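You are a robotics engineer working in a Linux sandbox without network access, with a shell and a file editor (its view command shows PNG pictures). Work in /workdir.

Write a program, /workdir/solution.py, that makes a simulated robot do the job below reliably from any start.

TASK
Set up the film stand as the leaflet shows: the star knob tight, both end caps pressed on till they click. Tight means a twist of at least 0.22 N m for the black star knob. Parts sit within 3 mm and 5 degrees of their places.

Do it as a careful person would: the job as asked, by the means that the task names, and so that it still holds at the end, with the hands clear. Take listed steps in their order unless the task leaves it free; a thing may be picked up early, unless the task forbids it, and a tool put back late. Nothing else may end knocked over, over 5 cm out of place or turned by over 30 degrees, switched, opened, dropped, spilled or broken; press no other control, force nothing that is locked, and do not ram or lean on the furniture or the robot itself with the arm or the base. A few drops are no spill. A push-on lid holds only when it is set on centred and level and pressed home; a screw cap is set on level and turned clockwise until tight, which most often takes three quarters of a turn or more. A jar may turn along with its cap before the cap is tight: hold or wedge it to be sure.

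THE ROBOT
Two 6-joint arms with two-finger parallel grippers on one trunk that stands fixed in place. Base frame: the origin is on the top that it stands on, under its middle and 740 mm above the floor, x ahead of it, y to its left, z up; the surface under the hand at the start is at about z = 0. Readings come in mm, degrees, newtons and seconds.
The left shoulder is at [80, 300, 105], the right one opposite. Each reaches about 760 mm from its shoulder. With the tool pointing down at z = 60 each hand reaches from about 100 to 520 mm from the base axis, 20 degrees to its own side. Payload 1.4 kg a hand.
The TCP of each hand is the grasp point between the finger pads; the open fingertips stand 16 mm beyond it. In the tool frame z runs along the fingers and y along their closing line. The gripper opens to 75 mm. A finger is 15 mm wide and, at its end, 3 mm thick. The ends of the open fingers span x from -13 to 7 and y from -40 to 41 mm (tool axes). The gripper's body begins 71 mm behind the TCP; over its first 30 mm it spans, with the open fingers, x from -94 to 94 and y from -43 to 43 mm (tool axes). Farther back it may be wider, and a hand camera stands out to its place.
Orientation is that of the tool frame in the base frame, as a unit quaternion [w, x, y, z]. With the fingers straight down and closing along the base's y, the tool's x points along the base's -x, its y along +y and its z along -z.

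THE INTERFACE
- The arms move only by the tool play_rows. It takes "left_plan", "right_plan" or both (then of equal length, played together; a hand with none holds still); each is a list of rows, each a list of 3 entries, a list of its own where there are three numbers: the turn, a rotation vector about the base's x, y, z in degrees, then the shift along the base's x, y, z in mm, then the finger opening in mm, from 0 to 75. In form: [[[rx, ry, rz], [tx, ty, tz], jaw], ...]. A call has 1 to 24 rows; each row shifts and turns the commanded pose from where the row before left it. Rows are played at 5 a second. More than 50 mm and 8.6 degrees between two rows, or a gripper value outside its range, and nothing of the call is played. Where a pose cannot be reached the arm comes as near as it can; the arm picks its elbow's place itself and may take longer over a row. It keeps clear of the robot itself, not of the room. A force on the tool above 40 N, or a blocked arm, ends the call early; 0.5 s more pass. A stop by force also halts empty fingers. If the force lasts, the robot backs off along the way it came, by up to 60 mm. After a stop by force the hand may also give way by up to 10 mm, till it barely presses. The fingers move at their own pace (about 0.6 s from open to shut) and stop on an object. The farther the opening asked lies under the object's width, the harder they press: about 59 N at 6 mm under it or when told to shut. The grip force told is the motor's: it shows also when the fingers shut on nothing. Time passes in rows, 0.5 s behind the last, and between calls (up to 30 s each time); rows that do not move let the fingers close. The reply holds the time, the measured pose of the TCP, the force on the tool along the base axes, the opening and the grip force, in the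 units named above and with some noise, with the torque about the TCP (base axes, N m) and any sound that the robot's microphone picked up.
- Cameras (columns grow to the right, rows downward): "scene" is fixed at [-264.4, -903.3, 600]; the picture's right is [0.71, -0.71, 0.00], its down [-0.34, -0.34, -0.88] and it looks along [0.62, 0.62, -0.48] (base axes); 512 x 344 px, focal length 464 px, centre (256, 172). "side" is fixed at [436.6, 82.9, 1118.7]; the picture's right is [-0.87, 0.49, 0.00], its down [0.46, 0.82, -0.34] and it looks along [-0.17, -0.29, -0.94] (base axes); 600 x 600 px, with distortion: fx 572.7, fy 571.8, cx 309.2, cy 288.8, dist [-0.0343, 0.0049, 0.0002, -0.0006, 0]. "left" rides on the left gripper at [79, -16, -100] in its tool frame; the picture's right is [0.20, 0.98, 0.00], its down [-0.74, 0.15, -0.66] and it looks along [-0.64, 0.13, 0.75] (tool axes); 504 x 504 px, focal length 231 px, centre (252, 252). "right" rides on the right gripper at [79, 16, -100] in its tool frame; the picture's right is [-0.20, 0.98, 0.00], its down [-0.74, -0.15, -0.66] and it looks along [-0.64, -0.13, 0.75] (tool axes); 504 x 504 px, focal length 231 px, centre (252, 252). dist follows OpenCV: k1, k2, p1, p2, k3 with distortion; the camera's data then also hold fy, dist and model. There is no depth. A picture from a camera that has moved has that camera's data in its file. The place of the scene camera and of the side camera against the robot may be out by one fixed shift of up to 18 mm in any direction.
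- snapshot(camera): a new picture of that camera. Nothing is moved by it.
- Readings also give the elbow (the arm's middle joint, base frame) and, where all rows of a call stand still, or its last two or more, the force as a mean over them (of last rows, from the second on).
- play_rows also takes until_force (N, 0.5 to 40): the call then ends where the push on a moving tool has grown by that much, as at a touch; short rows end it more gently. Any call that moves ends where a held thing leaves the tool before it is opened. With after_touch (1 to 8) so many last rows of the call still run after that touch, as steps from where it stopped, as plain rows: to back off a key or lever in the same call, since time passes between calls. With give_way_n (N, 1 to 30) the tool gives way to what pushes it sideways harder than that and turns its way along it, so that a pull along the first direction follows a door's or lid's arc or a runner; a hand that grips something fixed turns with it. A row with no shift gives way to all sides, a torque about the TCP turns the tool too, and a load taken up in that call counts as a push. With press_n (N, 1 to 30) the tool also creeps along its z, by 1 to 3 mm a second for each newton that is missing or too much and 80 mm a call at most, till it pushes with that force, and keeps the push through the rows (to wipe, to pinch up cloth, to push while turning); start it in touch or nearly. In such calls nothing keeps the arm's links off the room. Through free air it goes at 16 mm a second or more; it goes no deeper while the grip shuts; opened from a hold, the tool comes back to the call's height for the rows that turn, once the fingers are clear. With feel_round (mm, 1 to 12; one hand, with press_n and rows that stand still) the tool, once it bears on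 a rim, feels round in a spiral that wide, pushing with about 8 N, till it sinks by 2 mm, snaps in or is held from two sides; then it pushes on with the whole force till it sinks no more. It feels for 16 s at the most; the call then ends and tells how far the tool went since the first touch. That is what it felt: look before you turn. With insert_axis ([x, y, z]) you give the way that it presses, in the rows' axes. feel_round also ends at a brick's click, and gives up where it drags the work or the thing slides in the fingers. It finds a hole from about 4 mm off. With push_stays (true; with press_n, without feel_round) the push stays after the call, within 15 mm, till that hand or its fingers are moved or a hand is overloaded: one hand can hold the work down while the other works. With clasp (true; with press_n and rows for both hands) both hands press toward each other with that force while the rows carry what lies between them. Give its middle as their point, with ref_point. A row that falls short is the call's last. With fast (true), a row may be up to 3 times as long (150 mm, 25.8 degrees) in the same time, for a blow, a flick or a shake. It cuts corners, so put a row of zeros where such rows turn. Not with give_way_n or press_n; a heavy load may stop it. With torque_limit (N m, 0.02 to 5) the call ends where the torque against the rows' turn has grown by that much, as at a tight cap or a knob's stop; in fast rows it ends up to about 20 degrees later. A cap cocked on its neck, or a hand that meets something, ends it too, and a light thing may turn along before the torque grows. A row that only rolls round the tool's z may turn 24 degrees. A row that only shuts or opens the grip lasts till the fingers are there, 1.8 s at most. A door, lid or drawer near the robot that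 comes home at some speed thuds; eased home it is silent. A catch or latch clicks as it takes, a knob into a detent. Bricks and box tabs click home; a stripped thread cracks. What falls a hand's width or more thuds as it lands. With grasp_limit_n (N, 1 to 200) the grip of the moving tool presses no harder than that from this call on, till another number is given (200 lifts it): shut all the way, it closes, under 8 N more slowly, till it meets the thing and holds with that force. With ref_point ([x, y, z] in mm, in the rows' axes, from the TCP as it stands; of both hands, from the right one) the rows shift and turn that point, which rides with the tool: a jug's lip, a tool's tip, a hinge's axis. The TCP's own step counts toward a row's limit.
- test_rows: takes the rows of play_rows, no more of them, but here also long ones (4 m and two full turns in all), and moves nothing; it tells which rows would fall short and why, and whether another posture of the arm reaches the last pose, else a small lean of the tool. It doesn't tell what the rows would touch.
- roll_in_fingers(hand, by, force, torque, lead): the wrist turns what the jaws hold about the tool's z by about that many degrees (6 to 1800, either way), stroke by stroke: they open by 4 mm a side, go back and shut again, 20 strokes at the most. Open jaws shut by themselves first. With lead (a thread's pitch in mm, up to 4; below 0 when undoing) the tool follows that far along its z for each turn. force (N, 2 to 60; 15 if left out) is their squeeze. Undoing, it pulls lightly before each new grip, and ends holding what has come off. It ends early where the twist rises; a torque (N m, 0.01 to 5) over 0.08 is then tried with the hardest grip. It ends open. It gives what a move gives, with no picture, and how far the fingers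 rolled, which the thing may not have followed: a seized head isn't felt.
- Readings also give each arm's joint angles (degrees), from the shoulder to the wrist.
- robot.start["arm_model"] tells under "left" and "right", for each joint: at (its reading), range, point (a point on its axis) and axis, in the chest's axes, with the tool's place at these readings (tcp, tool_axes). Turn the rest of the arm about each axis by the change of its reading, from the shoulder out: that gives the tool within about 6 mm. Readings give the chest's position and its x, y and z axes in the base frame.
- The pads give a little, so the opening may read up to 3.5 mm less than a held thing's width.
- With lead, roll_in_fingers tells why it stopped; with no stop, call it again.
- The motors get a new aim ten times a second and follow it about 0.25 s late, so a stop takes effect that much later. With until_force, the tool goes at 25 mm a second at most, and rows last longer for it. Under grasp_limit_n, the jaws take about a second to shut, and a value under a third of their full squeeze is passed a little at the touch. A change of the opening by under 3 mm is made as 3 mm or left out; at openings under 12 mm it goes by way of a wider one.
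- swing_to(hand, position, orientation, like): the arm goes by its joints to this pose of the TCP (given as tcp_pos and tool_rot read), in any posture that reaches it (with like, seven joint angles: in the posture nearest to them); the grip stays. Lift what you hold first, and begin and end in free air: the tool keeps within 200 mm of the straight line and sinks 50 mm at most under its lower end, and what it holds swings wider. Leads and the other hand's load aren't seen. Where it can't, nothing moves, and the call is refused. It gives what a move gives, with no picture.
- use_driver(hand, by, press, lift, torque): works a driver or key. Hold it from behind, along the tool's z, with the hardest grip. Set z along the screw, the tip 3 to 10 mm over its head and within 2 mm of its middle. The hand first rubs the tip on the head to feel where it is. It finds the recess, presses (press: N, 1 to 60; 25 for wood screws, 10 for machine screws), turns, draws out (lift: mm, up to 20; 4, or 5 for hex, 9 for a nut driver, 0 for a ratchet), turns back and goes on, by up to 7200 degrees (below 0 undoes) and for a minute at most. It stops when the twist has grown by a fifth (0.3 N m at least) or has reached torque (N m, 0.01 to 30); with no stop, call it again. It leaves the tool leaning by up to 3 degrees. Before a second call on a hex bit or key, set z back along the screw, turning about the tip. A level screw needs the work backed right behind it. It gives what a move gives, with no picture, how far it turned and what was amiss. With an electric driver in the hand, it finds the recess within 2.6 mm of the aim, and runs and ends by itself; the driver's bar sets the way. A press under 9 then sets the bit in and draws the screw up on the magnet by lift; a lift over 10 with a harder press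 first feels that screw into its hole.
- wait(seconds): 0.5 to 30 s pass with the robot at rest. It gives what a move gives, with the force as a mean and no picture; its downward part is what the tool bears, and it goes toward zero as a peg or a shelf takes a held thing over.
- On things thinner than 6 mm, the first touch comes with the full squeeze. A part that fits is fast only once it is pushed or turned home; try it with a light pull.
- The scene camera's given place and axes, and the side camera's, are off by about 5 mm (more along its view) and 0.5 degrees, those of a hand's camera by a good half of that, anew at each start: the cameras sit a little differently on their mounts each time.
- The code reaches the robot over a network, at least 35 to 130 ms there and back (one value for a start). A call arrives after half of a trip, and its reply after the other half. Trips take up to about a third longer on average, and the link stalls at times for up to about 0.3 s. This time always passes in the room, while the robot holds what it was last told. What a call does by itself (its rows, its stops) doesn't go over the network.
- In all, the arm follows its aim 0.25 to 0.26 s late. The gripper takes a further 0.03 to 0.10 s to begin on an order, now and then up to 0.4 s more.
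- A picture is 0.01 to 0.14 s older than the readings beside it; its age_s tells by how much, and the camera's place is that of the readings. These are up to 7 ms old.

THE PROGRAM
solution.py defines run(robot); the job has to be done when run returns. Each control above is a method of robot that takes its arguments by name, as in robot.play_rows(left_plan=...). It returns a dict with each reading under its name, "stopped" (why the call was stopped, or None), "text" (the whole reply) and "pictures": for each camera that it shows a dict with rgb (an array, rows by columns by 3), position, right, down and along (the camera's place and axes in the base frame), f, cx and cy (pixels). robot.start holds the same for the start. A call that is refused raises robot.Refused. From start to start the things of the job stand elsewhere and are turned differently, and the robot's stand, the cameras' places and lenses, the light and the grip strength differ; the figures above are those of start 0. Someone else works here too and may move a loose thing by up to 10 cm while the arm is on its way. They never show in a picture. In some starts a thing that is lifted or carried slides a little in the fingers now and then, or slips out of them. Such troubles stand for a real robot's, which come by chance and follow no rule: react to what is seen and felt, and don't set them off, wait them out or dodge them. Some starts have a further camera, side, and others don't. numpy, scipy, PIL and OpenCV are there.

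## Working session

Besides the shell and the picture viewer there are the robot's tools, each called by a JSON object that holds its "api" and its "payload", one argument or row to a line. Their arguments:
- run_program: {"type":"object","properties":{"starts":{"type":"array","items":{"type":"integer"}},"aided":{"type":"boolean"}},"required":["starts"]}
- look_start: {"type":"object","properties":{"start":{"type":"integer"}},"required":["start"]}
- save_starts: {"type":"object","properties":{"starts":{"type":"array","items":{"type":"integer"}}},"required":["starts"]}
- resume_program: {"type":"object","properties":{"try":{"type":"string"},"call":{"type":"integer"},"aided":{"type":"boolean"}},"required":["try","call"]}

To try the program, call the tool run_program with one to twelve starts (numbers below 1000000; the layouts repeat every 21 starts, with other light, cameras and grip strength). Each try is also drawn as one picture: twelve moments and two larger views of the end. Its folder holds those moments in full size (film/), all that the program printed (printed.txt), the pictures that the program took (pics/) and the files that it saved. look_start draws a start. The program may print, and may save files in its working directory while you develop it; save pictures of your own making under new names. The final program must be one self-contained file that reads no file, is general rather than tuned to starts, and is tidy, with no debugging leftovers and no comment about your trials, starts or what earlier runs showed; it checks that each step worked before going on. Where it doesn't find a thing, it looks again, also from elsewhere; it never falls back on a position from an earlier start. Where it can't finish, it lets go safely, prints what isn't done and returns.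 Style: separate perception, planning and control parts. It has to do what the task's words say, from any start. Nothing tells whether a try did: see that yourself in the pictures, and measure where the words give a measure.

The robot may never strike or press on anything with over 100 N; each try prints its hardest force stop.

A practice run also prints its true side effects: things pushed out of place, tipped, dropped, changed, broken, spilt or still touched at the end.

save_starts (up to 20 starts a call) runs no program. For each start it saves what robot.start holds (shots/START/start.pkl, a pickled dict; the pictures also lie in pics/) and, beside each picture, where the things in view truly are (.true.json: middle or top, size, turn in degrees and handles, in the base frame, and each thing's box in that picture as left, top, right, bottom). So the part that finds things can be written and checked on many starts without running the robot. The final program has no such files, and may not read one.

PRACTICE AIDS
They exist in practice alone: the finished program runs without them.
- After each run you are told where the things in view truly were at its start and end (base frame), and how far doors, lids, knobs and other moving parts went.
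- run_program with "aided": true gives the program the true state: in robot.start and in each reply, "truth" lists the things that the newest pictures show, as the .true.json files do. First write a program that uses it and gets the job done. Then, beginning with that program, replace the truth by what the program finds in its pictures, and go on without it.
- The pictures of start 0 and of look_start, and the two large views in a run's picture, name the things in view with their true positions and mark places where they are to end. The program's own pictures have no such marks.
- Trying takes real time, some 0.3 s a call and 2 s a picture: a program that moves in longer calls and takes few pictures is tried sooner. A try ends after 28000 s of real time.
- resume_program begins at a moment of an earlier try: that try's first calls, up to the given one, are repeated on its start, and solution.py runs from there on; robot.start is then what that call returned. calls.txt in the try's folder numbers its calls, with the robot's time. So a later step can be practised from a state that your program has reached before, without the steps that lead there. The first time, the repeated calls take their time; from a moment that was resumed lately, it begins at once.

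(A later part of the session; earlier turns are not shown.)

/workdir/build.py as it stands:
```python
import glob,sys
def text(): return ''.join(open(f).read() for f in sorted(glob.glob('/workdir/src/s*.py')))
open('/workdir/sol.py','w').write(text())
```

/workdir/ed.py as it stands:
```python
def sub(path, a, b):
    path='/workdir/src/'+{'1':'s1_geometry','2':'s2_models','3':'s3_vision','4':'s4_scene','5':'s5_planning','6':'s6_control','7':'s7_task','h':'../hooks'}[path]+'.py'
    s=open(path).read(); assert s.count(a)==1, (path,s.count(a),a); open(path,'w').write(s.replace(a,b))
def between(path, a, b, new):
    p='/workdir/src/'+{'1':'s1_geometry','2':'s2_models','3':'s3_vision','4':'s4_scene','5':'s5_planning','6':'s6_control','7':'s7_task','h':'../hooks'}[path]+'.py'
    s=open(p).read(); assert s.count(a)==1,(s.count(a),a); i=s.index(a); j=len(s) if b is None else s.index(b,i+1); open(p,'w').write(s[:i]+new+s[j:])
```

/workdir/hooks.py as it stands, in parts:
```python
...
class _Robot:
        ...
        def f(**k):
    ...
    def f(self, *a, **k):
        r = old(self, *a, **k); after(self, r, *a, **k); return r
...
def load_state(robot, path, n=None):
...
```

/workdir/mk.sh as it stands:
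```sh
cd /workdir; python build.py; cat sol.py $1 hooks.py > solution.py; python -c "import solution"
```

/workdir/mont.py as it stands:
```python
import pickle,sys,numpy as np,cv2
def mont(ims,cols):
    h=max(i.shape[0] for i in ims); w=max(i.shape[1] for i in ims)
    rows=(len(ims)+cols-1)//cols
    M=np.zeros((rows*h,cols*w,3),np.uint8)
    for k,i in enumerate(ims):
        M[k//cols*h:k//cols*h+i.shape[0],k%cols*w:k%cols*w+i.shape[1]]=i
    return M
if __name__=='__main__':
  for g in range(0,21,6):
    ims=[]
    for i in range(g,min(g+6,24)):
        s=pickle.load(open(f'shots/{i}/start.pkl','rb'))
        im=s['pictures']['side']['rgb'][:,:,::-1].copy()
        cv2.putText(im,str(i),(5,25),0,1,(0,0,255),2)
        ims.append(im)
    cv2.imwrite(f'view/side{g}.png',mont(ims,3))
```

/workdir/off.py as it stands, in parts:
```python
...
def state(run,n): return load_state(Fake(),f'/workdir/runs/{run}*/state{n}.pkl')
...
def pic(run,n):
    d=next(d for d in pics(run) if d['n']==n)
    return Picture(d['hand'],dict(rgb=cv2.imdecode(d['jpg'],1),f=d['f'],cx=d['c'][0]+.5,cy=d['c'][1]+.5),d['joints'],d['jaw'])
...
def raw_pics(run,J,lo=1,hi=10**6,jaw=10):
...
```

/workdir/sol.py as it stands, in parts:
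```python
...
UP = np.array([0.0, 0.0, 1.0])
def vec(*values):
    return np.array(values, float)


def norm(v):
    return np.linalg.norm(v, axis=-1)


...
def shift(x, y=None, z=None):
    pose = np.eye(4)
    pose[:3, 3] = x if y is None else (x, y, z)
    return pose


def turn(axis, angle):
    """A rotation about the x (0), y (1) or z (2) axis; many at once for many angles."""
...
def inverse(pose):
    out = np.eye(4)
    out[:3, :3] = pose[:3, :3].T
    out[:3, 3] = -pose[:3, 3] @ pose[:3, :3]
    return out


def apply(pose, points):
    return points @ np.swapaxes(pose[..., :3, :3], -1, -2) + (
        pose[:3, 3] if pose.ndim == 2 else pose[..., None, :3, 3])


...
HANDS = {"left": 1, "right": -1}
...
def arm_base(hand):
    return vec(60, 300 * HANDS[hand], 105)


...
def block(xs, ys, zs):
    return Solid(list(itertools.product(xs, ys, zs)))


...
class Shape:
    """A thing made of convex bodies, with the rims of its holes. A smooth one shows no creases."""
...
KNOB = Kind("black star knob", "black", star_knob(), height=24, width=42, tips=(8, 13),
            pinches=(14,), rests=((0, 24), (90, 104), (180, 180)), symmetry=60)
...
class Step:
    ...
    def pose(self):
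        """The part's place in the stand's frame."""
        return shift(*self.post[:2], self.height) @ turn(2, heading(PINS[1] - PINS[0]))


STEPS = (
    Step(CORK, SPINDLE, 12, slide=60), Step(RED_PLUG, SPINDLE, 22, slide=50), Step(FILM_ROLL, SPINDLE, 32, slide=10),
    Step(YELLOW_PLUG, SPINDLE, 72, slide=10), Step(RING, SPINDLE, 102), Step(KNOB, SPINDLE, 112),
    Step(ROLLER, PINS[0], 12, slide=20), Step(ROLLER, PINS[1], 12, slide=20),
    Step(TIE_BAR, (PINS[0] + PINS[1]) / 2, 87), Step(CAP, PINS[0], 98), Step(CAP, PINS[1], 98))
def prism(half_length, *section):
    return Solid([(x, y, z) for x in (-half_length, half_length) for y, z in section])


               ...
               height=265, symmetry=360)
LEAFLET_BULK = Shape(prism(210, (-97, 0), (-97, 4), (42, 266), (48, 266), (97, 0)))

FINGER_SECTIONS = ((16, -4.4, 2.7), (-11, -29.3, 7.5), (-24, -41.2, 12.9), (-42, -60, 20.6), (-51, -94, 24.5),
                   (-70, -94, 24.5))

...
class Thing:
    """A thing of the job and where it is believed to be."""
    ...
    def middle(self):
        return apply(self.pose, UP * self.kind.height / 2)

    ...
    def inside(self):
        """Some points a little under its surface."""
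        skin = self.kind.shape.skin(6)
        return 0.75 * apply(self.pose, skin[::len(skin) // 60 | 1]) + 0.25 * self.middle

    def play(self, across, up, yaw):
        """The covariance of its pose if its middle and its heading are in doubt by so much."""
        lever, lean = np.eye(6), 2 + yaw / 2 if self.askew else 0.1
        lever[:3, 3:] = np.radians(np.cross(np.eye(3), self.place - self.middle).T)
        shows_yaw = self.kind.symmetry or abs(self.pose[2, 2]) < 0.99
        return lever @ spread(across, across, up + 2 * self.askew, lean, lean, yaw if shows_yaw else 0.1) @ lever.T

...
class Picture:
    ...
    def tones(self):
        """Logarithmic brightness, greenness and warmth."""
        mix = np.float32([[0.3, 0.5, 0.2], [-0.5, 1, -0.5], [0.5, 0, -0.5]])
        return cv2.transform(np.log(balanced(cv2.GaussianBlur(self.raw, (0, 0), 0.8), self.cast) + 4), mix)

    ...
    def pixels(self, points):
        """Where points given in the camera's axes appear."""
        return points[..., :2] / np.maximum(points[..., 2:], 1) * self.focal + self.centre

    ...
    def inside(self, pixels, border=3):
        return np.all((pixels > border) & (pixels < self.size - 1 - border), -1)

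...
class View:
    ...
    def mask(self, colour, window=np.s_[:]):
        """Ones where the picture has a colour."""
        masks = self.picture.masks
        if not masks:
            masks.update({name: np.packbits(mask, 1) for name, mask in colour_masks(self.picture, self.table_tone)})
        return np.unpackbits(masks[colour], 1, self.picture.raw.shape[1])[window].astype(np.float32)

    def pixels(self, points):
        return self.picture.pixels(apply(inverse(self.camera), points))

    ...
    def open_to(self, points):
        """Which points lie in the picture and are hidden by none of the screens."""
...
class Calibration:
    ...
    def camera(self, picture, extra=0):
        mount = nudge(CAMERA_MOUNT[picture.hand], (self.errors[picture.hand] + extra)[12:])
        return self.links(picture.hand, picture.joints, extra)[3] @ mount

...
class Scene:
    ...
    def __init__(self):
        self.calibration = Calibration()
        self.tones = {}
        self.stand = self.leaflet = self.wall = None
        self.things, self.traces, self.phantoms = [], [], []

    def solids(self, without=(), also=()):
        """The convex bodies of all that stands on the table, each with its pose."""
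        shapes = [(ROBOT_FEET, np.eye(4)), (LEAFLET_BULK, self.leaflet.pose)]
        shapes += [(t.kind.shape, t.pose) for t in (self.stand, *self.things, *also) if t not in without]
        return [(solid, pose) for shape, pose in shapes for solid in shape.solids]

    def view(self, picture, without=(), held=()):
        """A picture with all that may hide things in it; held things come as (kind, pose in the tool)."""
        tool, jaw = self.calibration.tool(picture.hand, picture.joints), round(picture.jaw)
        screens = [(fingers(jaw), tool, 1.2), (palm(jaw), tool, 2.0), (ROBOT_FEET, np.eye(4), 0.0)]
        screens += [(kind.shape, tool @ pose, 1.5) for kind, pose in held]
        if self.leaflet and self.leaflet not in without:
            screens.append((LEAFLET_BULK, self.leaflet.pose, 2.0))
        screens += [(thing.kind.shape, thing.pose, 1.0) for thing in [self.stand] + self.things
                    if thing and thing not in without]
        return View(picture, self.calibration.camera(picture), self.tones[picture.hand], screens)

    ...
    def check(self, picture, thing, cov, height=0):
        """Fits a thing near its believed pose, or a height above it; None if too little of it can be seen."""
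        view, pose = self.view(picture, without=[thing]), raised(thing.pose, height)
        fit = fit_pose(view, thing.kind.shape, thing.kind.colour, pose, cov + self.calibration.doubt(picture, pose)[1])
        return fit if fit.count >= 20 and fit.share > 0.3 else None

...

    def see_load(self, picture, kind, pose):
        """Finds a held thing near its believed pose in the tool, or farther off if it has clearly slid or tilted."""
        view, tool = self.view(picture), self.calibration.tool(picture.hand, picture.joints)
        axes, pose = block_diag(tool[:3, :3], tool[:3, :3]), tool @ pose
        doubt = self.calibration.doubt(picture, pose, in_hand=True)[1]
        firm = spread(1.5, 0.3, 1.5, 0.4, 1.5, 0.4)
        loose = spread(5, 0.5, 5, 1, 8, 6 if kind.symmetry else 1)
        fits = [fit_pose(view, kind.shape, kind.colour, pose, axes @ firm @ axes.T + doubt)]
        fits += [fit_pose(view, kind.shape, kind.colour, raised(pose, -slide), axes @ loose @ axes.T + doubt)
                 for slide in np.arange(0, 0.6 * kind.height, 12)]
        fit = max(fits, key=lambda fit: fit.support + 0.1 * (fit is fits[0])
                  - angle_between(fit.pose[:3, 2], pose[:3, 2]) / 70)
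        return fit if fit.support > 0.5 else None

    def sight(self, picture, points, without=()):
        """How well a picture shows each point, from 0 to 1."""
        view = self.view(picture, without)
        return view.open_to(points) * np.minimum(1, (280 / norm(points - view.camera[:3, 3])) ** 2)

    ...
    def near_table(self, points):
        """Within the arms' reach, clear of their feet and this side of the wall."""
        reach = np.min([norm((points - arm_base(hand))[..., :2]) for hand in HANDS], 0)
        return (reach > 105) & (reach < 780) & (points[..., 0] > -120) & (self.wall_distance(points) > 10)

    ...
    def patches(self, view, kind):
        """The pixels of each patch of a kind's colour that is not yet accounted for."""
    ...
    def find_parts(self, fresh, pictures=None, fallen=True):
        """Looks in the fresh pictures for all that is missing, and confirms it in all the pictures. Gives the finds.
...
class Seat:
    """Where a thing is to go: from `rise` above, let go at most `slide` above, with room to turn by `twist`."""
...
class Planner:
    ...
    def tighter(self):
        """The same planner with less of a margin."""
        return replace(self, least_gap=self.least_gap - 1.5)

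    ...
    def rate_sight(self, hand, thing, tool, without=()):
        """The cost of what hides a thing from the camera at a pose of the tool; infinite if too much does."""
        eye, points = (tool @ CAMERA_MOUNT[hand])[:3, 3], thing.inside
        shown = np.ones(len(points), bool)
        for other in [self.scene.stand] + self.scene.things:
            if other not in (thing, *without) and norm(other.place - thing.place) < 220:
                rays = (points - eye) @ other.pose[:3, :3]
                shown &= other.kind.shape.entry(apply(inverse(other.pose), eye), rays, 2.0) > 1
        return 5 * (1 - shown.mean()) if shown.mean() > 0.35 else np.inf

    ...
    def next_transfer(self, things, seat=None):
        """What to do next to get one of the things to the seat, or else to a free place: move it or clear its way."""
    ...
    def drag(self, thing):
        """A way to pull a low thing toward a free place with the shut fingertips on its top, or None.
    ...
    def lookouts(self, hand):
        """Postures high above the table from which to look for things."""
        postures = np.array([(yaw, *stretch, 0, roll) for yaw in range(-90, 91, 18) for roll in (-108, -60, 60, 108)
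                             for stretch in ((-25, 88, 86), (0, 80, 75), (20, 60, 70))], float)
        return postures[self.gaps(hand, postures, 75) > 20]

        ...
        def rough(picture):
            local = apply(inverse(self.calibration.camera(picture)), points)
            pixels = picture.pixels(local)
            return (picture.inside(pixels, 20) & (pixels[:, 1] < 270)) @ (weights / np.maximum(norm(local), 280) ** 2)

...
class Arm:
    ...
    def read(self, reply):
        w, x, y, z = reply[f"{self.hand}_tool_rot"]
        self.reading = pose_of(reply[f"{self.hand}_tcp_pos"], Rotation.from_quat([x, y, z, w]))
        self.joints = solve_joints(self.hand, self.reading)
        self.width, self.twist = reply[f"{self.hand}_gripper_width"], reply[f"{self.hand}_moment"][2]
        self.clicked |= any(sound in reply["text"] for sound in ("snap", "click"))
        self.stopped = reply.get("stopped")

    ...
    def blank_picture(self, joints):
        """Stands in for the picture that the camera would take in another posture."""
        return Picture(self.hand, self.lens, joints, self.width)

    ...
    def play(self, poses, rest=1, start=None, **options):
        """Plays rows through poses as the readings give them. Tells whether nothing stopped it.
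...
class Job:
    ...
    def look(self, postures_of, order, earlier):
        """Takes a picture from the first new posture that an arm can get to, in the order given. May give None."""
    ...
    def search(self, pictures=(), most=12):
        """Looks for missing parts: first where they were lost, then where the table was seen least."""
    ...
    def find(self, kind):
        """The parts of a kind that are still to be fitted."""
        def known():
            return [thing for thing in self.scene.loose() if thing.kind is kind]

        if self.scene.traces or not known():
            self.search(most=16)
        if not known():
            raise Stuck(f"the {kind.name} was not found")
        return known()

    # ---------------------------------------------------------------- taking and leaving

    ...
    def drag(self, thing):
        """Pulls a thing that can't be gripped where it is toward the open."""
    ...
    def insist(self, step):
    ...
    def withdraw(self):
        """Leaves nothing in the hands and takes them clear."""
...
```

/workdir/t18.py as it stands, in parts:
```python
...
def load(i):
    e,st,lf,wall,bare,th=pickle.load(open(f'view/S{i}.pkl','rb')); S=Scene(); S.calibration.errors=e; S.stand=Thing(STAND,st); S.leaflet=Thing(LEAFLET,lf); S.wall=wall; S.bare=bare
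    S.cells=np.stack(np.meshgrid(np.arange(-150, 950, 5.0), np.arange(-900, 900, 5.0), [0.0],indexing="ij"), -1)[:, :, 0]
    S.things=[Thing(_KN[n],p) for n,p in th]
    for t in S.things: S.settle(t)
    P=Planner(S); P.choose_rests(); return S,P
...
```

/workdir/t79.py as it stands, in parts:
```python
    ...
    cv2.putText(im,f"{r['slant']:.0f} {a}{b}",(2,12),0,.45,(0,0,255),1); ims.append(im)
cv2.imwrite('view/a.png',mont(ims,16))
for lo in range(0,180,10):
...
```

```bash
cd /workdir; grep -n "" runs/063_start705/calls.txt | tail -60 | cut -c1-110 | awk 'NR%6==0'; ls runs/063_start705/pics | tail -44 | grep png | tr '\n' ' '; ls runs/064_start705 | grep state; python - <<'EOF'
from off import *
import re
n=int(re.search(r"\[(\d+) \d+s\] STATE survey",open('runs/064_start705/log.txt').read())[1])
J,_=state('064_start705',n); S=J.scene
print(n,S.leaflet.pose.round(2), apply(inverse(S.leaflet.pose),vec(436,-148,15)), S.stand.pose[:3,3], S.wall)
for t in S.things: print(t.kind.name,t.middle.round())
EOF
```

```text
170:170 282.6 s play_rows
176:176 289.6 s play_rows
182:182 302.6 s play_rows
188:188 321.4 s play_rows
194:194 343.9 s snapshot
200:200 364.0 s play_rows
206:206 378.4 s snapshot
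212:212 407.8 s play_rows
218:218 421.3 s play_rows
224:224 434.5 s play_rows
196_left.png 199_right.png 202_right.png 206_right.png 213_right.png 215_right.png 217_right.png 220_right.png 222_right.png 226_left.png 229_right.png 231_right.png 234_right.png 236_right.png 239_right.png 242_right.png 244_right.png 247_left.png 250_left.png 252_left.png 255_right.png 257_right.png state133.pkl
state139.pkl
state144.pkl
state159.pkl
state52.pkl
state86.pkl
state93.pkl
state99.pkl
52 [[ -0.7    0.72   0.   583.47]
 [ -0.72  -0.7   -0.   -53.63]
 [ -0.    -0.     1.    -0.04]
 [  0.     0.     0.     1.  ]] [170.55 -39.55  15.05] [364.33 121.38  -0.01] 583.4701852437681
green end cap [216.  49.   8.]
green end cap [137.  31.   8.]
cork brake disc [497. 256.   5.]
white guide roller [387.  36.  38.]
red core plug [304. 261.  15.]
steel pressure ring [367. 398.   5.]
tie bar [181. 237.   5.]
white guide roller [237. -85.  50.]
black star knob [ 347. -226.   12.]
roller holder [217. -74.  20.]
yellow core plug [521. 124.  15.]
black film roll [520. 454.  30.]
```

View /workdir/runs/063_start705/film.png

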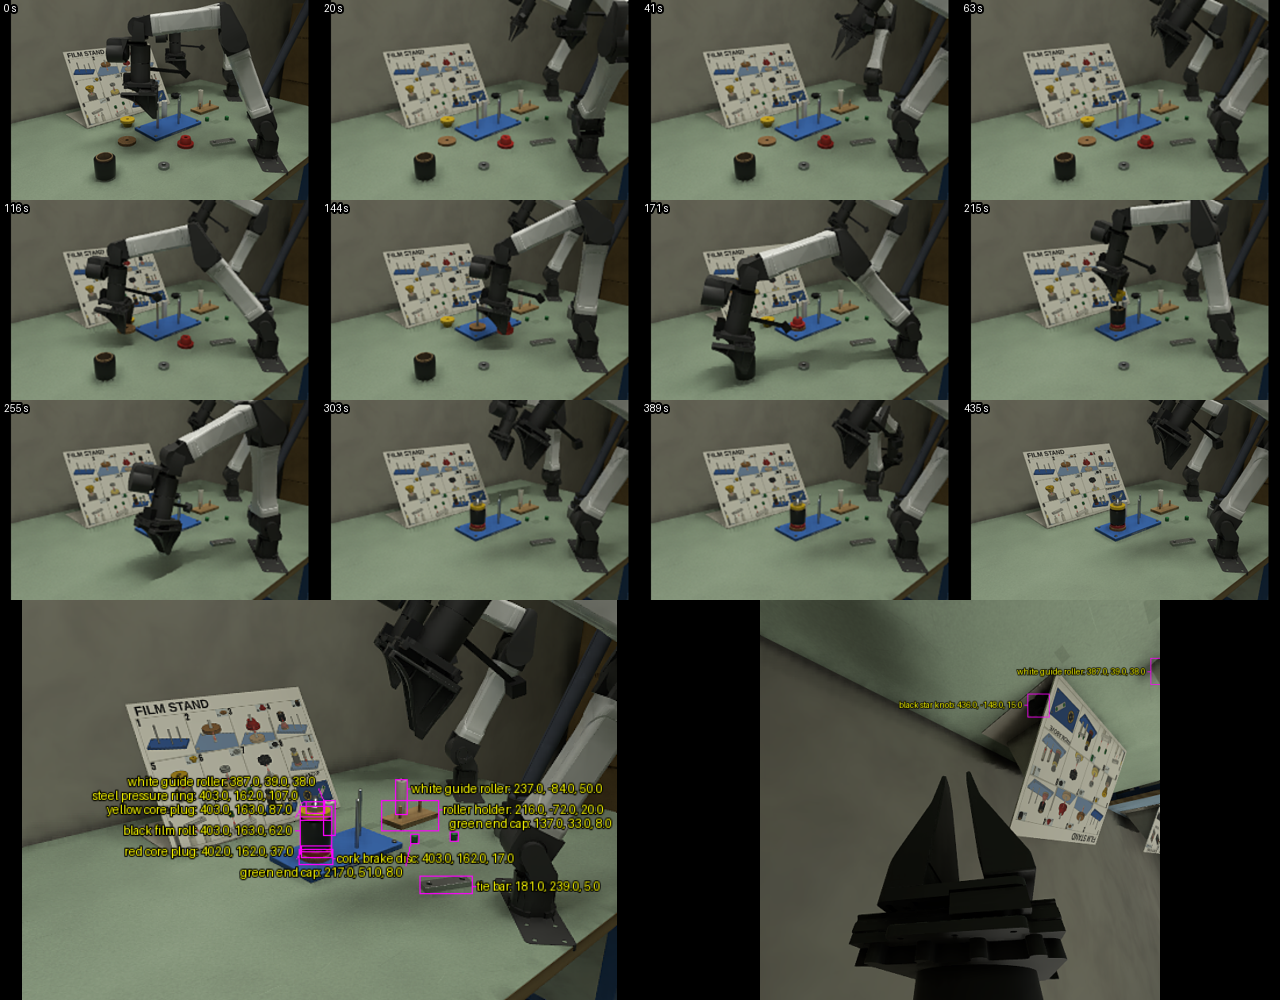

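```bash
cd /workdir; python - <<'EOF'
from off import *
J,_=state('064_start705',52); S=J.scene
ims=[]
for p in raw_pics('063_start705',J,190,260):
    v=S.view(p); c=v.pixels(vec(436,-148,15)[None])[0]
    if p.inside(c[None],20)[0]:
        im=cv2.getRectSubPix(p.raw,(90,90),tuple(map(float,c)))
        im=cv2.resize((255*(im[...,::-1]/255.)**.6).astype(np.uint8),(300,300),interpolation=cv2.INTER_CUBIC)
        cv2.putText(im,f"{p.n} {p.hand} {norm(v.camera[:3,3]-vec(436,-148,15)):.0f}",(2,14),0,.55,(0,0,255),1); ims.append(im)
cv2.imwrite('view/a.png',mont(ims,5))
EOF
```

```text
(no output)
```

View /workdir/view/a.png

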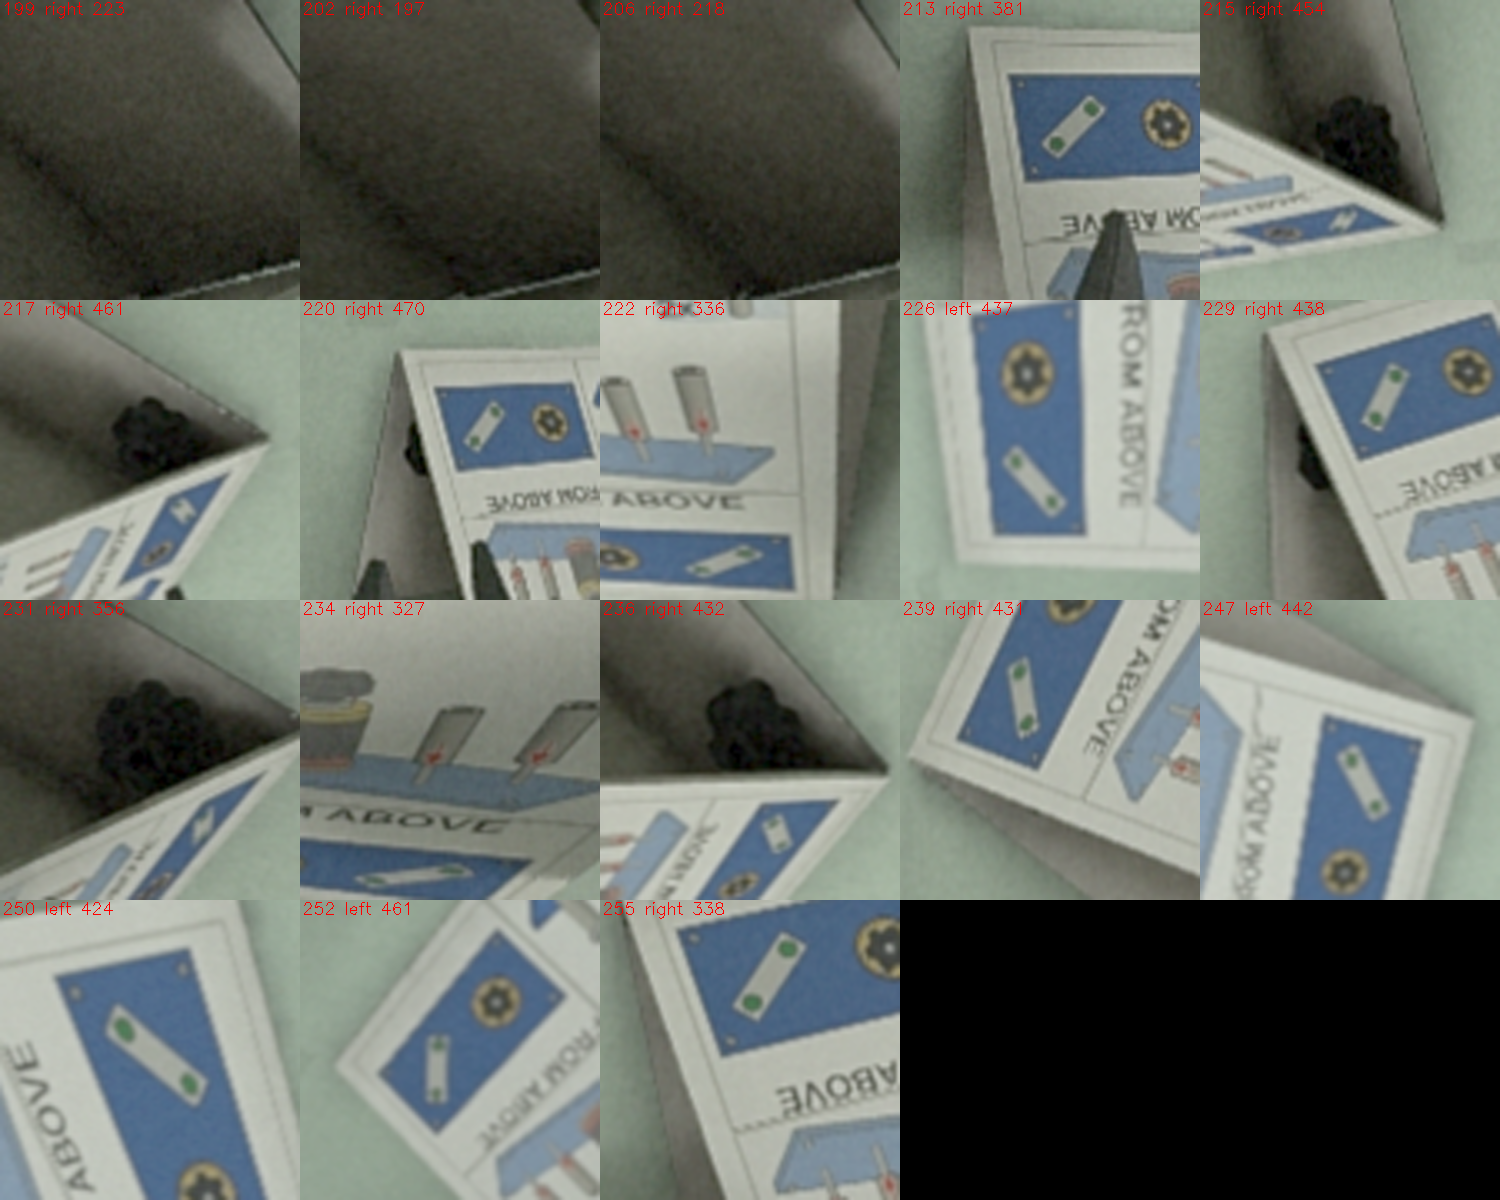

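```bash
cd /workdir; cat > e81.py <<'EOF'
from ed import *
sub('2','''LEAFLET_BULK = Shape(prism(210, (-97, 0), (-97, 4), (42, 266), (48, 266), (97, 0)))
''','''LEAFLET_BULK = Shape(prism(210, (-97, 0), (-97, 4), (42, 266), (48, 266), (97, 0)))
LEAFLET_BOARDS = Shape(prism(210, (-97, 0), (-97, 4), (42, 266), (48, 266), (-91, 0)),
                       prism(210, (91, 0), (42, 266), (48, 266), (97, 0)), block((-210, 210), (-97, 97), (0, 3)))
''')
sub('4','''        self.stand = self.leaflet = self.wall = None
''','''        self.stand = self.leaflet = self.wall = None
        self.leaflet_body = LEAFLET_BULK
''')
sub('4','(LEAFLET_BULK, self.leaflet.pose)]','(self.leaflet_body, self.leaflet.pose)]')
sub('4','screens.append((LEAFLET_BULK, self.leaflet.pose, 2.0))','screens.append((self.leaflet_body, self.leaflet.pose, 2.0))')
EOF
python e81.py; cat > t80.py <<'EOF'
from off import *
import time
J,_=state('064_start705',52); S=J.scene
for k,step in enumerate(STEPS[:5]):
    t=next(t for t in S.things if t.kind is step.kind); t.pose=S.stand.pose@step.pose; t.fitted=True
S.things=[t for t in S.things if t.kind is not KNOB]
S.leaflet_body=LEAFLET_BOARDS
P=[]
for p in raw_pics('063_start705',J,210,260,jaw=59):
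    P.append(p); t0=time.time()
    v=S.view(p); print(p.n,[len(x) for x in S.patches(v,KNOB)], v.open_to(Thing(KNOB,shift(436,-148,3)).inside).mean().round(2))
    r=S.find_parts([p],P); print(round(time.time()-t0))
    if r: break
EOF
python t80.py
```

```text
213 [42, 13, 141, 826] 0.0
[52 0s] parts 12 [] | black star knob [ 413. -188.   25.] a101! q0.60 
2
```

```bash
cd /workdir; cat > t80.py <<'EOF'
from off import *
import time
J,_=state('064_start705',52); S=J.scene
for k,step in enumerate(STEPS[:5]):
    t=next(t for t in S.things if t.kind is step.kind); t.pose=S.stand.pose@step.pose; t.fitted=True
S.things=[t for t in S.things if t.kind is not KNOB]
S.leaflet_body=LEAFLET_BOARDS
P=[]
for p in raw_pics('063_start705',J,210,260,jaw=59):
    P.append(p); t0=time.time()
    v=S.view(p); print(p.n,[len(x) for x in S.patches(v,KNOB)], v.open_to(Thing(KNOB,shift(436,-148,3)).inside).mean().round(2))
    r=S.find_parts([p],P); print(round(time.time()-t0))
    for t in r: S.things.remove(t)
t=Thing(KNOB,shift(436,-148,3)); S.things.append(t)
for yaw in range(0,60,15):
    t.pose=shift(436,-148,3)@turn(2,yaw)
    print([ (p.n, round(f.support,2), round(f.tint,2)) for p in P for f in [S.check(p,t,t.play(3,1,10))] if f])
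step=STEPS[5]
seat = Seat(S.stand.pose @ step.pose, step.depth + J.HOVER, step.slide, twist=J.STROKE * (step.kind is KNOB), on_post=True)
print(J.planner.next_transfer([t],seat), J.planner.tighter.next_transfer([t],seat), J.planner.drag(t))
EOF
python t80.py 2>&1 | cut -c1-200
```

```text
213 [42, 13, 141, 826] 0.0
[52 0s] parts 12 [] | black star knob [ 413. -188.   25.] a101! q0.60 
2
215 [159, 1299, 817, 504] 0.88
[52 0s] parts 11 ['black star knob']
5
217 [39, 921, 62, 6, 189, 32, 8, 6, 9] 0.92
[52 0s] parts 11 ['black star knob']
5
220 [65, 4, 4, 498, 111, 8] 0.0
[52 0s] parts 11 ['black star knob']
3
222 [784, 1166, 18, 901, 632, 57] 0.0
[52 0s] parts 11 ['black star knob']
10
226 [8, 4, 115, 36, 4, 4] 0.0
[52 0s] parts 11 ['black star knob']
1
229 [133, 79, 8] 0.0
[52 0s] parts 11 ['black star knob']
1
231 [3432, 127, 73, 451, 15, 12] 0.97
[52 0s] parts 11 ['black star knob']
6
234 [999, 117, 381, 142] 0.0
[52 0s] parts 11 ['black star knob']
4
236 [14, 1423, 33, 13, 4, 16, 117, 36, 5, 8, 53, 8, 133] 0.67
[52 0s] parts 12 [] | black star knob [ 435. -151.   16.] a180 q0.59 
12
239 [15, 64, 565, 567] 0.0
[52 0s] parts 11 ['black star knob']
4
242 [3132, 427, 8, 9, 40, 9, 840, 6, 4, 4, 95, 394] 0.0
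[52 0s] parts 12 [] | black star knob [ -92. -751.   22.] a90 q0.61 
3
244 [3967, 435, 726, 9] 0.0
[52 0s] parts 11 ['black star knob']
4
247 [9, 22, 110, 4, 64, 21, 4, 236] 0.0
[52 0s] parts 11 ['black star knob']
2
250 [36, 52, 12, 74, 48] 0.0
[52 0s] parts 11 ['black star knob']
2
252 [11, 20, 90, 96, 11, 4, 38] 0.0
[52 0s] parts 11 ['black star knob']
2
255 [228, 5] 0.0
[52 0s] parts 11 ['black star knob']
1
257 [73, 5, 26, 445, 4, 232] 0.0
[52 0s] parts 11 ['black star knob']
7
[52 0s] review black star knob s0.57 tint1.00 [-3.1 -6.3 -1.1]
[52 0s] review black star knob s0.55 tint1.00 [-6.  -6.3 -1.9]
[52 0s] review black star knob s0.49 tint1.00 [-1.8 -5.  -1.1]
[(215, np.float64(0.57), np.float64(1.0)), (217, np.float64(0.55), np.float64(1.0)), (231, np.float64(0.49), np.float64(1.0)), (236, np.float64(0.55), np.float64(1.0))]
[52 0s] review black star knob s0.52 tint1.00 [-3.2 -6.4 -1.1]
[52 0s] review black star knob s0.47 tint1.00 [-6.  -6.2 -1.9]
[52 0s] review black star knob s0.51 tint1.00 [-1.8 -5.  -1. ]
[(215, np.float64(0.52), np.float64(1.0)), (217, np.float64(0.47), np.float64(1.0)), (231, np.float64(0.51), np.float64(1.0)), (236, np.float64(0.54), np.float64(1.0))]
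[52 0s] review black star knob s0.53 tint1.00 [-3.2 -6.4 -1. ]
[52 0s] review black star knob s0.49 tint1.00 [-5.9 -5.6 -1.5]
[52 0s] review black star knob s0.53 tint1.00 [-1.8 -5.  -1. ]
[(215, np.float64(0.53), np.float64(1.0)), (217, np.float64(0.49), np.float64(1.0)), (231, np.float64(0.53), np.float64(1.0)), (236, np.float64(0.55), np.float64(1.0))]
[52 0s] review black star knob s0.50 tint1.00 [-3.2 -6.4 -1. ]
[52 0s] review black star knob s0.44 tint1.00 [-6.  -5.8 -1.6]
[52 0s] review black star knob s0.46 tint1.00 [-2.  -5.  -0.7]
[(215, np.float64(0.5), np.float64(1.0)), (217, np.float64(0.44), np.float64(1.0)), (231, np.float64(0.46), np.float64(1.0)), (236, np.float64(0.53), np.float64(1.0))]
[52 0s] PLAN None
[52 0s] PLAN None
[52 0s] PLAN drag black star knob [ 436. -148.   15.] ('right', array([-19., -46.,   0.]), 68)
None None Drag(hand='right', touch=Option(cost=np.float64(5.606180861606459), pose=array([[  -0.71,    0.26,    0.66,  426.79],
       [   0.71,    0.26,    0.66, -158.34],
       [  -0.  ,    0.93,   -0.37,   35.5 ],
       [   0.  ,    0.  ,    0.  ,    1.  ]]), away=array([ -9.5 , -23.13,  35.  ])), move=array([-19.  , -46.25,   0.  ]))
```

```bash
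cd /workdir; cat > e82.py <<'EOF'
from ed import *
sub('4','''    def see_load(self''','''    def open_leaflet(self):
        """Reckons from now on with the room under the leaflet, and notes its open sides as places to look."""
        self.leaflet_body = LEAFLET_BOARDS
        self.traces += [apply(self.leaflet.pose, vec(x, 0, 0)) for x in (-170, 170)]

    def see_load(self''')
sub('7','''            self.search(most=16)
        if not known():
''','''            self.search(most=16)
        if not known():
            self.scene.open_leaflet()
            self.search()
        if not known():
''')
sub('5','''        shown = np.ones(len(points), bool)
        for other in [self.scene.stand] + self.scene.things:
            if other not in (thing, *without) and norm(other.place - thing.place) < 220:
''','''        shown = np.ones(len(points), bool)
        for other in [self.scene.stand, self.scene.leaflet] + self.scene.things:
            if other not in (thing, *without) and norm(other.place - thing.place) < 220 + other.kind.shape.radius:
''')
EOF
python e82.py; cat > x7.py <<'EOF'

def run(robot):
    J, _ = load_state(robot, '/workdir/runs/064_start705/state52.pkl'); S = J.scene
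    for step in STEPS[:5]:
        t = next(t for t in S.things if t.kind is step.kind); t.pose = S.stand.pose @ step.pose; t.fitted = True
    S.things = [t for t in S.things if t.kind is not KNOB]
    for a in J.arms.values(): a.jaw = a.width
    S.open_leaflet(); J.search()
    try: J.insist(STEPS[5])
    except Stuck as e: print(e)
    J.withdraw()
EOF
bash mk.sh x7.py; sed -n 205,216p runs/063_start705/calls.txt
```

```text
205 378.2 s play_rows
206 378.4 s snapshot
207 388.8 s play_rows
208 388.9 s snapshot
209 394.9 s play_rows
210 395.1 s snapshot
211 405.1 s play_rows
212 407.8 s play_rows
213 408.0 s snapshot
214 410.6 s play_rows
215 410.8 s snapshot
216 416.6 s play_rows
```

```bash
cd /workdir; sed -n 165,200p runs/063_start705/calls.txt | tr '\n' ';'; echo; head -3 runs/063_start705/calls.txt; ls runs/063_start705/pics/*.png | wc -l; grep -c snapshot runs/063_start705/calls.txt; for n in 196 199 202 206 213 215; do python -c "
import json,glob; d=json.load(open(glob.glob('runs/063_start705/pics/${n}_*.json')[0])); print($n, {k:v for k,v in d.items() if k in ('time_s','position','age_s')})"; done
```

```text
165 267.7 s play_rows;166 268.9 s play_rows;167 270.4 s play_rows;168 270.5 s snapshot;169 278.3 s play_rows;170 282.6 s play_rows;171 282.7 s snapshot;172 284.3 s play_rows;173 284.5 s snapshot;174 286.2 s play_rows;175 288.0 s play_rows;176 289.6 s play_rows;177 289.8 s snapshot;178 292.6 s play_rows;179 293.9 s play_rows;180 295.2 s play_rows;181 297.6 s play_rows;182 302.6 s play_rows;183 302.8 s snapshot;184 310.3 s play_rows;185 310.4 s snapshot;186 314.5 s play_rows;187 314.7 s snapshot;188 321.4 s play_rows;189 321.6 s snapshot;190 329.4 s play_rows;191 329.6 s snapshot;192 338.8 s play_rows;193 343.7 s play_rows;194 343.9 s snapshot;195 349.1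 s play_rows;196 351.2 s play_rows;197 351.3 s snapshot;198 356.4 s play_rows;199 356.6 s snapshot;200 364.0 s play_rows;
1 1.4 s play_rows
2 3.2 s play_rows
3 6.5 s play_rows
87
83
196 {'position': [301.2, 187.6, 226.8], 'age_s': 0.038}
199 {'position': [374.4, -303.0, 174.9], 'age_s': 0.049}
202 {'position': [374.8, -298.7, 140.1], 'age_s': 0.036}
206 {'position': [375.2, -299.9, 169.7], 'age_s': 0.049}
213 {'position': [207.6, -52.0, 322.8], 'age_s': 0.057}
215 {'position': [280.4, -355.7, 399.8], 'age_s': 0.025}
```

{"api": "resume_program", "payload": {
  "try": "063_start705",
  "call": 181,
  "aided": true
}}

```text
start 705: the program ran to its end; ended at 690 s after 122 calls; force stops 0; side effects: none; picture: runs/065_start705/film.png
truly, at the start (base frame, mm): cork brake disc middle [496.0, 259.0, 5.0], turned 18.0 degrees; red core plug middle [304.0, 263.0, 15.0], turned 29.0 degrees; black film roll middle [516.0, 453.0, 30.0], turned 21.0 degrees; yellow core plug middle [520.0, 126.0, 15.0], turned 78.0 degrees; steel pressure ring middle [365.0, 400.0, 5.0], turned -62.0 degrees; white guide roller middle [237.0, -84.0, 50.0], turned 148.0 degrees; white guide roller middle [387.0, 39.0, 38.0], turned 32.0 degrees; tie bar middle [181.0, 239.0, 5.0], turned -159.0 degrees; black star knob middle [347.0, -225.0, 12.0], turned -49.0 degrees; green end cap middle [217.0, 51.0, 8.0], turned 42.0 degrees; green end cap middle [137.0, 33.0, 8.0], turned -146.0 degrees; roller holder middle [216.0, -72.0, 20.0], turned -136.0 degrees; leaflet middle [585.0, -51.0, 133.0], turned -134.0 degrees
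truly, at the end (base frame, mm): cork brake disc middle [403.0, 162.0, 17.0], turned 6.0 degrees; red core plug middle [402.0, 162.0, 37.0], turned 20.0 degrees; black film roll middle [403.0, 163.0, 62.0], turned -15.0 degrees; yellow core plug middle [403.0, 163.0, 87.0], turned 51.0 degrees; steel pressure ring middle [403.0, 162.0, 107.0], turned -128.0 degrees; white guide roller middle [237.0, -84.0, 50.0], turned 148.0 degrees; white guide roller middle [387.0, 39.0, 38.0], turned 32.0 degrees; tie bar middle [181.0, 239.0, 5.0], turned -159.0 degrees; black star knob middle [436.0, -148.0, 15.0], turned -43.0 degrees; green end cap middle [217.0, 51.0, 8.0], turned 42.0 degrees; green end cap middle [137.0, 33.0, 8.0], turned -146.0 degrees; roller holder middle [216.0, -72.0, 20.0], turned -136.0 degrees
the black star knob was not found
```

```bash
cd /workdir; grep -v "review\|STATE" runs/065_start705/log.txt | cut -c1-190 | head -90
```

```text
[54 300s] look right [18. -0. 80. 75.  1. 60.]
[54 300s] parts 12 [] | black star knob [ 220. -115.   22.] a126! q0.50 TRUE [436.0, -148.0, 15.0] a180
[56 305s] look right [ 53.   1. 110.  66.   2.  13.]
[58 310s] look right [ 39. -10. 114.  73.   2. -93.]
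[58 310s] LOSE black star knob [ 213.45 -108.35   28.94]
[58 310s] parts 11 ['black star knob'] | again
[60 318s] look right [ 36.  -0.  80.  75.   0. -61.]
[60 318s] parts 11 ['black star knob']
[63 326s] look left [-18.  20.  59.  70.  -0. -59.]
[63 326s] parts 11 ['black star knob']
[66 333s] look right [36. -1. 82. 74. -0. 60.]
[66 333s] parts 11 ['black star knob']
[68 344s] look right [ 36.  -0.  80.  75.   0. 108.]
[68 344s] parts 11 ['black star knob']
[71 357s] look right [ 18.  -0.  80.  75.  -0. -59.]
[71 357s] parts 11 ['black star knob']
[74 362s] look left [-36.  -1.  81.  75.  -1.  60.]
[74 362s] parts 11 ['black star knob']
[77 371s] look right [ 36.  19.  62.  69.   0. 108.]
[77 371s] parts 11 ['black star knob']
[79 380s] look right [ 18. -24.  87.  86.  -0. -59.]
[79 380s] parts 11 ['black star knob']
[82 387s] look left [-36.  -1.  81.  75.  -0. 108.]
[82 387s] parts 11 ['black star knob']
[85 393s] look right [  36.   -0.   80.   76.   -0. -107.]
[85 393s] parts 11 ['black star knob']
[88 403s] look left [-54.  -1.  81.  74.  -0. 108.]
[88 403s] parts 11 ['black star knob']
[91 411s] look right [ 54.  -0.  81.  75.   0. 108.]
[91 411s] parts 11 ['black star knob']
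[94 420s] look right [  90.   20.   59.   71.   -0. -108.]
[94 420s] parts 11 ['black star knob']
[97 427s] look right [ 54.  21.  59.  71.  -0. 107.]
[97 427s] parts 11 ['black star knob']
[100 440s] look left [-90.  19.  62.  69.  -0.  59.]
[100 440s] parts 11 ['black star knob']
[103 450s] look left [  90.    0.   79.   76.   -0. -108.]
[103 450s] parts 11 ['black star knob']
[106 460s] look right [ 72.  19.  61.  70.  -0. -61.]
[106 460s] parts 11 ['black star knob']
[108 466s] look right [ 19. -24.  87.  86.  -0. 107.]
[108 466s] parts 11 ['black star knob']
[110 472s] look right [-90. -25.  88.  86.  -1. 108.]
[110 472s] parts 11 ['black star knob']
[113 479s] look left [ 54.  -0.  80.  76.   0. -59.]
[113 479s] parts 11 ['black star knob']
[116 488s] look right [ 36.  -0.  80.  75.   0. 108.]
[116 488s] parts 11 ['black star knob']
[119 501s] look left [-18.  -0.  81.  75.   1. -59.]
[119 501s] parts 11 ['black star knob']
[122 510s] look right [90. 20. 61. 70. -1. 59.]
[122 510s] parts 11 ['black star knob']
[124 515s] look right [18. -0. 79. 76.  0. 61.]
[124 515s] parts 11 ['black star knob']
[127 530s] look right [ -90.  -26.   89.   85.   -0. -108.]
[127 530s] parts 11 ['black star knob']
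[130 545s] look right [ 36.  19.  63.  68.   0. 107.]
[130 545s] parts 11 ['black star knob']
[133 556s] look left [-36.  -1.  82.  74.  -0.  60.]
[133 556s] parts 11 ['black star knob']
[136 563s] look right [18. -1. 81. 75. -0. 60.]
[136 563s] parts 12 [] | black star knob [258. -83.  28.] a126! q0.53 TRUE [436.0, -148.0, 15.0] a180
[139 575s] look left [-69.  16.  96.  47.  -1. -96.]
[142 584s] look right [55.  7. 95. 74.  3. 49.]
[142 584s] LOSE black star knob [250.73 -76.05  35.37]
[142 584s] parts 11 ['black star knob'] | again
[144 598s] look right [ 36.  -0.  81.  74.  -0. -60.]
[144 598s] parts 11 ['black star knob']
[147 607s] look left [-18.  20.  60.  70.   0. -59.]
[147 607s] parts 11 ['black star knob']
[150 614s] look right [36. -1. 81. 75.  0. 60.]
[150 614s] parts 11 ['black star knob']
[152 626s] look right [ 36.  -0.  80.  75.   0. 108.]
[152 626s] parts 11 ['black star knob']
[155 637s] look right [ 18.  -0.  80.  75.   0. -59.]
[155 637s] parts 11 ['black star knob']
[158 644s] look left [-36.  -0.  80.  76.  -0.  60.]
[158 644s] parts 11 ['black star knob']
[161 652s] look right [ 36.  19.  62.  69.  -0. 107.]
[161 652s] parts 11 ['black star knob']
[163 662s] look right [ 18. -25.  88.  85.  -0. -60.]
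[163 662s] parts 11 ['black star knob']
[166 669s] look left [-37.  -1.  82.  74.  -0. 108.]
[166 669s] parts 11 ['black star knob']
[169 676s] look right [  36.   -0.   80.   75.   -0. -108.]
[169 676s] parts 11 ['black star knob']
[172 685s] look left [-55.  -2.  82.  74.   0. 108.]
[172 685s] parts 11 ['black star knob']
[174 690s] real 258 cpu 135 MB 160
```

```bash
cd /workdir; cat > t81.py <<'EOF'
from off import *
import time
J,_=state('064_start705',52); S=J.scene
S.open_leaflet()
points = S.cells[::6, ::6].reshape(-1, 3) + 15 * UP
points = points[S.near_table(points)]
reach = np.min([norm(points - arm_base(hand)) for hand in HANDS], 0)
w0 = np.clip((720 - reach) / 100, 0, 1)
w0 *= 0.03 + sum(np.exp(-(norm((points - trace)[:, :2]) / 150) ** 2) for trace in S.traces)
B=[a.blank_picture(q) for h,a in J.arms.items() for q in J.planner.lookouts(h)]
print(len(points),len(B))
t0=time.time(); M=np.array([S.sight(b,points) for b in B]); print(time.time()-t0)
t0=time.time(); M2=np.array([S.sight(b,points[:200]) for b in B]); print(time.time()-t0)
k=norm(points-vec(436,-148,15)).argmin()
w=w0.copy()
for i in range(12):
    b=(M@w).argmax(); print(B[b].hand,B[b].joints,(M@w)[b].round(1),M[b,k].round(2)); w*=1-.9*M[b]; M[b]=0
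EOF
python t81.py
```

```text
1272 201
0.7795183658599854
0.3331644535064697
right [18.  0. 80. 75.  0. 60.] 33.4 0.6
right [ 18. -25.  88.  86.   0. 108.] 14.1 0.37
right [ 36.   0.  80.  75.   0. -60.] 10.1 0.0
right [  0. -25.  88.  86.   0. 108.] 7.4 0.0
left [  0.  20.  60.  70.   0. 108.] 7.1 0.0
right [ 54.  20.  60.  70.   0. 108.] 5.1 0.0
right [ 18. -25.  88.  86.   0.  60.] 4.1 0.36
right [-18. -25.  88.  86.   0.  60.] 3.1 0.28
left [ 0.  0. 80. 75.  0. 60.] 2.8 0.0
right [  90.   20.   60.   70.    0. -108.] 2.5 0.0
left [ 90.   0.  80.  75.   0. -60.] 2.2 0.0
right [-36. -25.  88.  86.   0.  60.] 2.1 0.25
```

```bash
cd /workdir; cat > e83.py <<'EOF'
from ed import *
between('5','''        def rough(picture):''','''    def best_close_ups''','''        return sorted(pictures, key=lambda picture: self.scene.sight(picture, points, without) @ weights)[:-13:-1]

''')
EOF
python e83.py; cat > t82.py <<'EOF'
from off import *
import time
J,_=state('064_start705',52); S=J.scene
for k,step in enumerate(STEPS[:5]):
    t=next(t for t in S.things if t.kind is step.kind); t.pose=S.stand.pose@step.pose; t.fitted=True
S.things=[t for t in S.things if t.kind is not KNOB]
S.leaflet_body=LEAFLET_BOARDS
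ims=[]
for n in (54,108,124):
    p=pic('065_start705',n); v=S.view(p); c=v.pixels(vec(436,-148,15)[None])[0]
    im=cv2.getRectSubPix(p.raw,(120,120),tuple(map(float,c)))
    ims.append(cv2.resize((255*(im[...,::-1]/255.)**.6).astype(np.uint8),(360,360),interpolation=cv2.INTER_CUBIC))
    for col in ('black',):
        m=cv2.getRectSubPix(v.mask(col),(120,120),tuple(map(float,c))); ims.append(cv2.resize(np.dstack([m*255]*3).astype(np.uint8),(360,360)))
    lv=p.tones()[...,0]; lv=lv-np.percentile(lv[v.mask('table')>0],70)
    m=cv2.getRectSubPix(lv,(120,120),tuple(map(float,c))); ims.append(cv2.resize(np.dstack([(m<-1.6)*85+(m<-2)*85+(m<-2.4)*85]*3).astype(np.uint8),(360,360)))
    t=Thing(KNOB,shift(436,-148,3)); f=S.check(p,t,t.play(3,1,20)); print(n,f.support,[len(x) for x in S.patches(v,KNOB)])
cv2.imwrite('view/a.png',mont(ims,3))
EOF
python t82.py
```

```text
[52 0s] review black star knob s0.45 tint1.00 [-1.8 -5.4 -1.1]
54 0.4482758620689655 [3367, 130, 67, 17, 4]
[52 0s] review black star knob s0.61 tint1.00 [-2.9 -6.9 -1.1]
108 0.6097560975609756 [154, 6, 1273, 5, 62]
[52 0s] review black star knob s0.40 tint1.00 [-2.2 -5.  -0.7]
124 0.40350877192982454 [3363, 117, 67, 12]
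```

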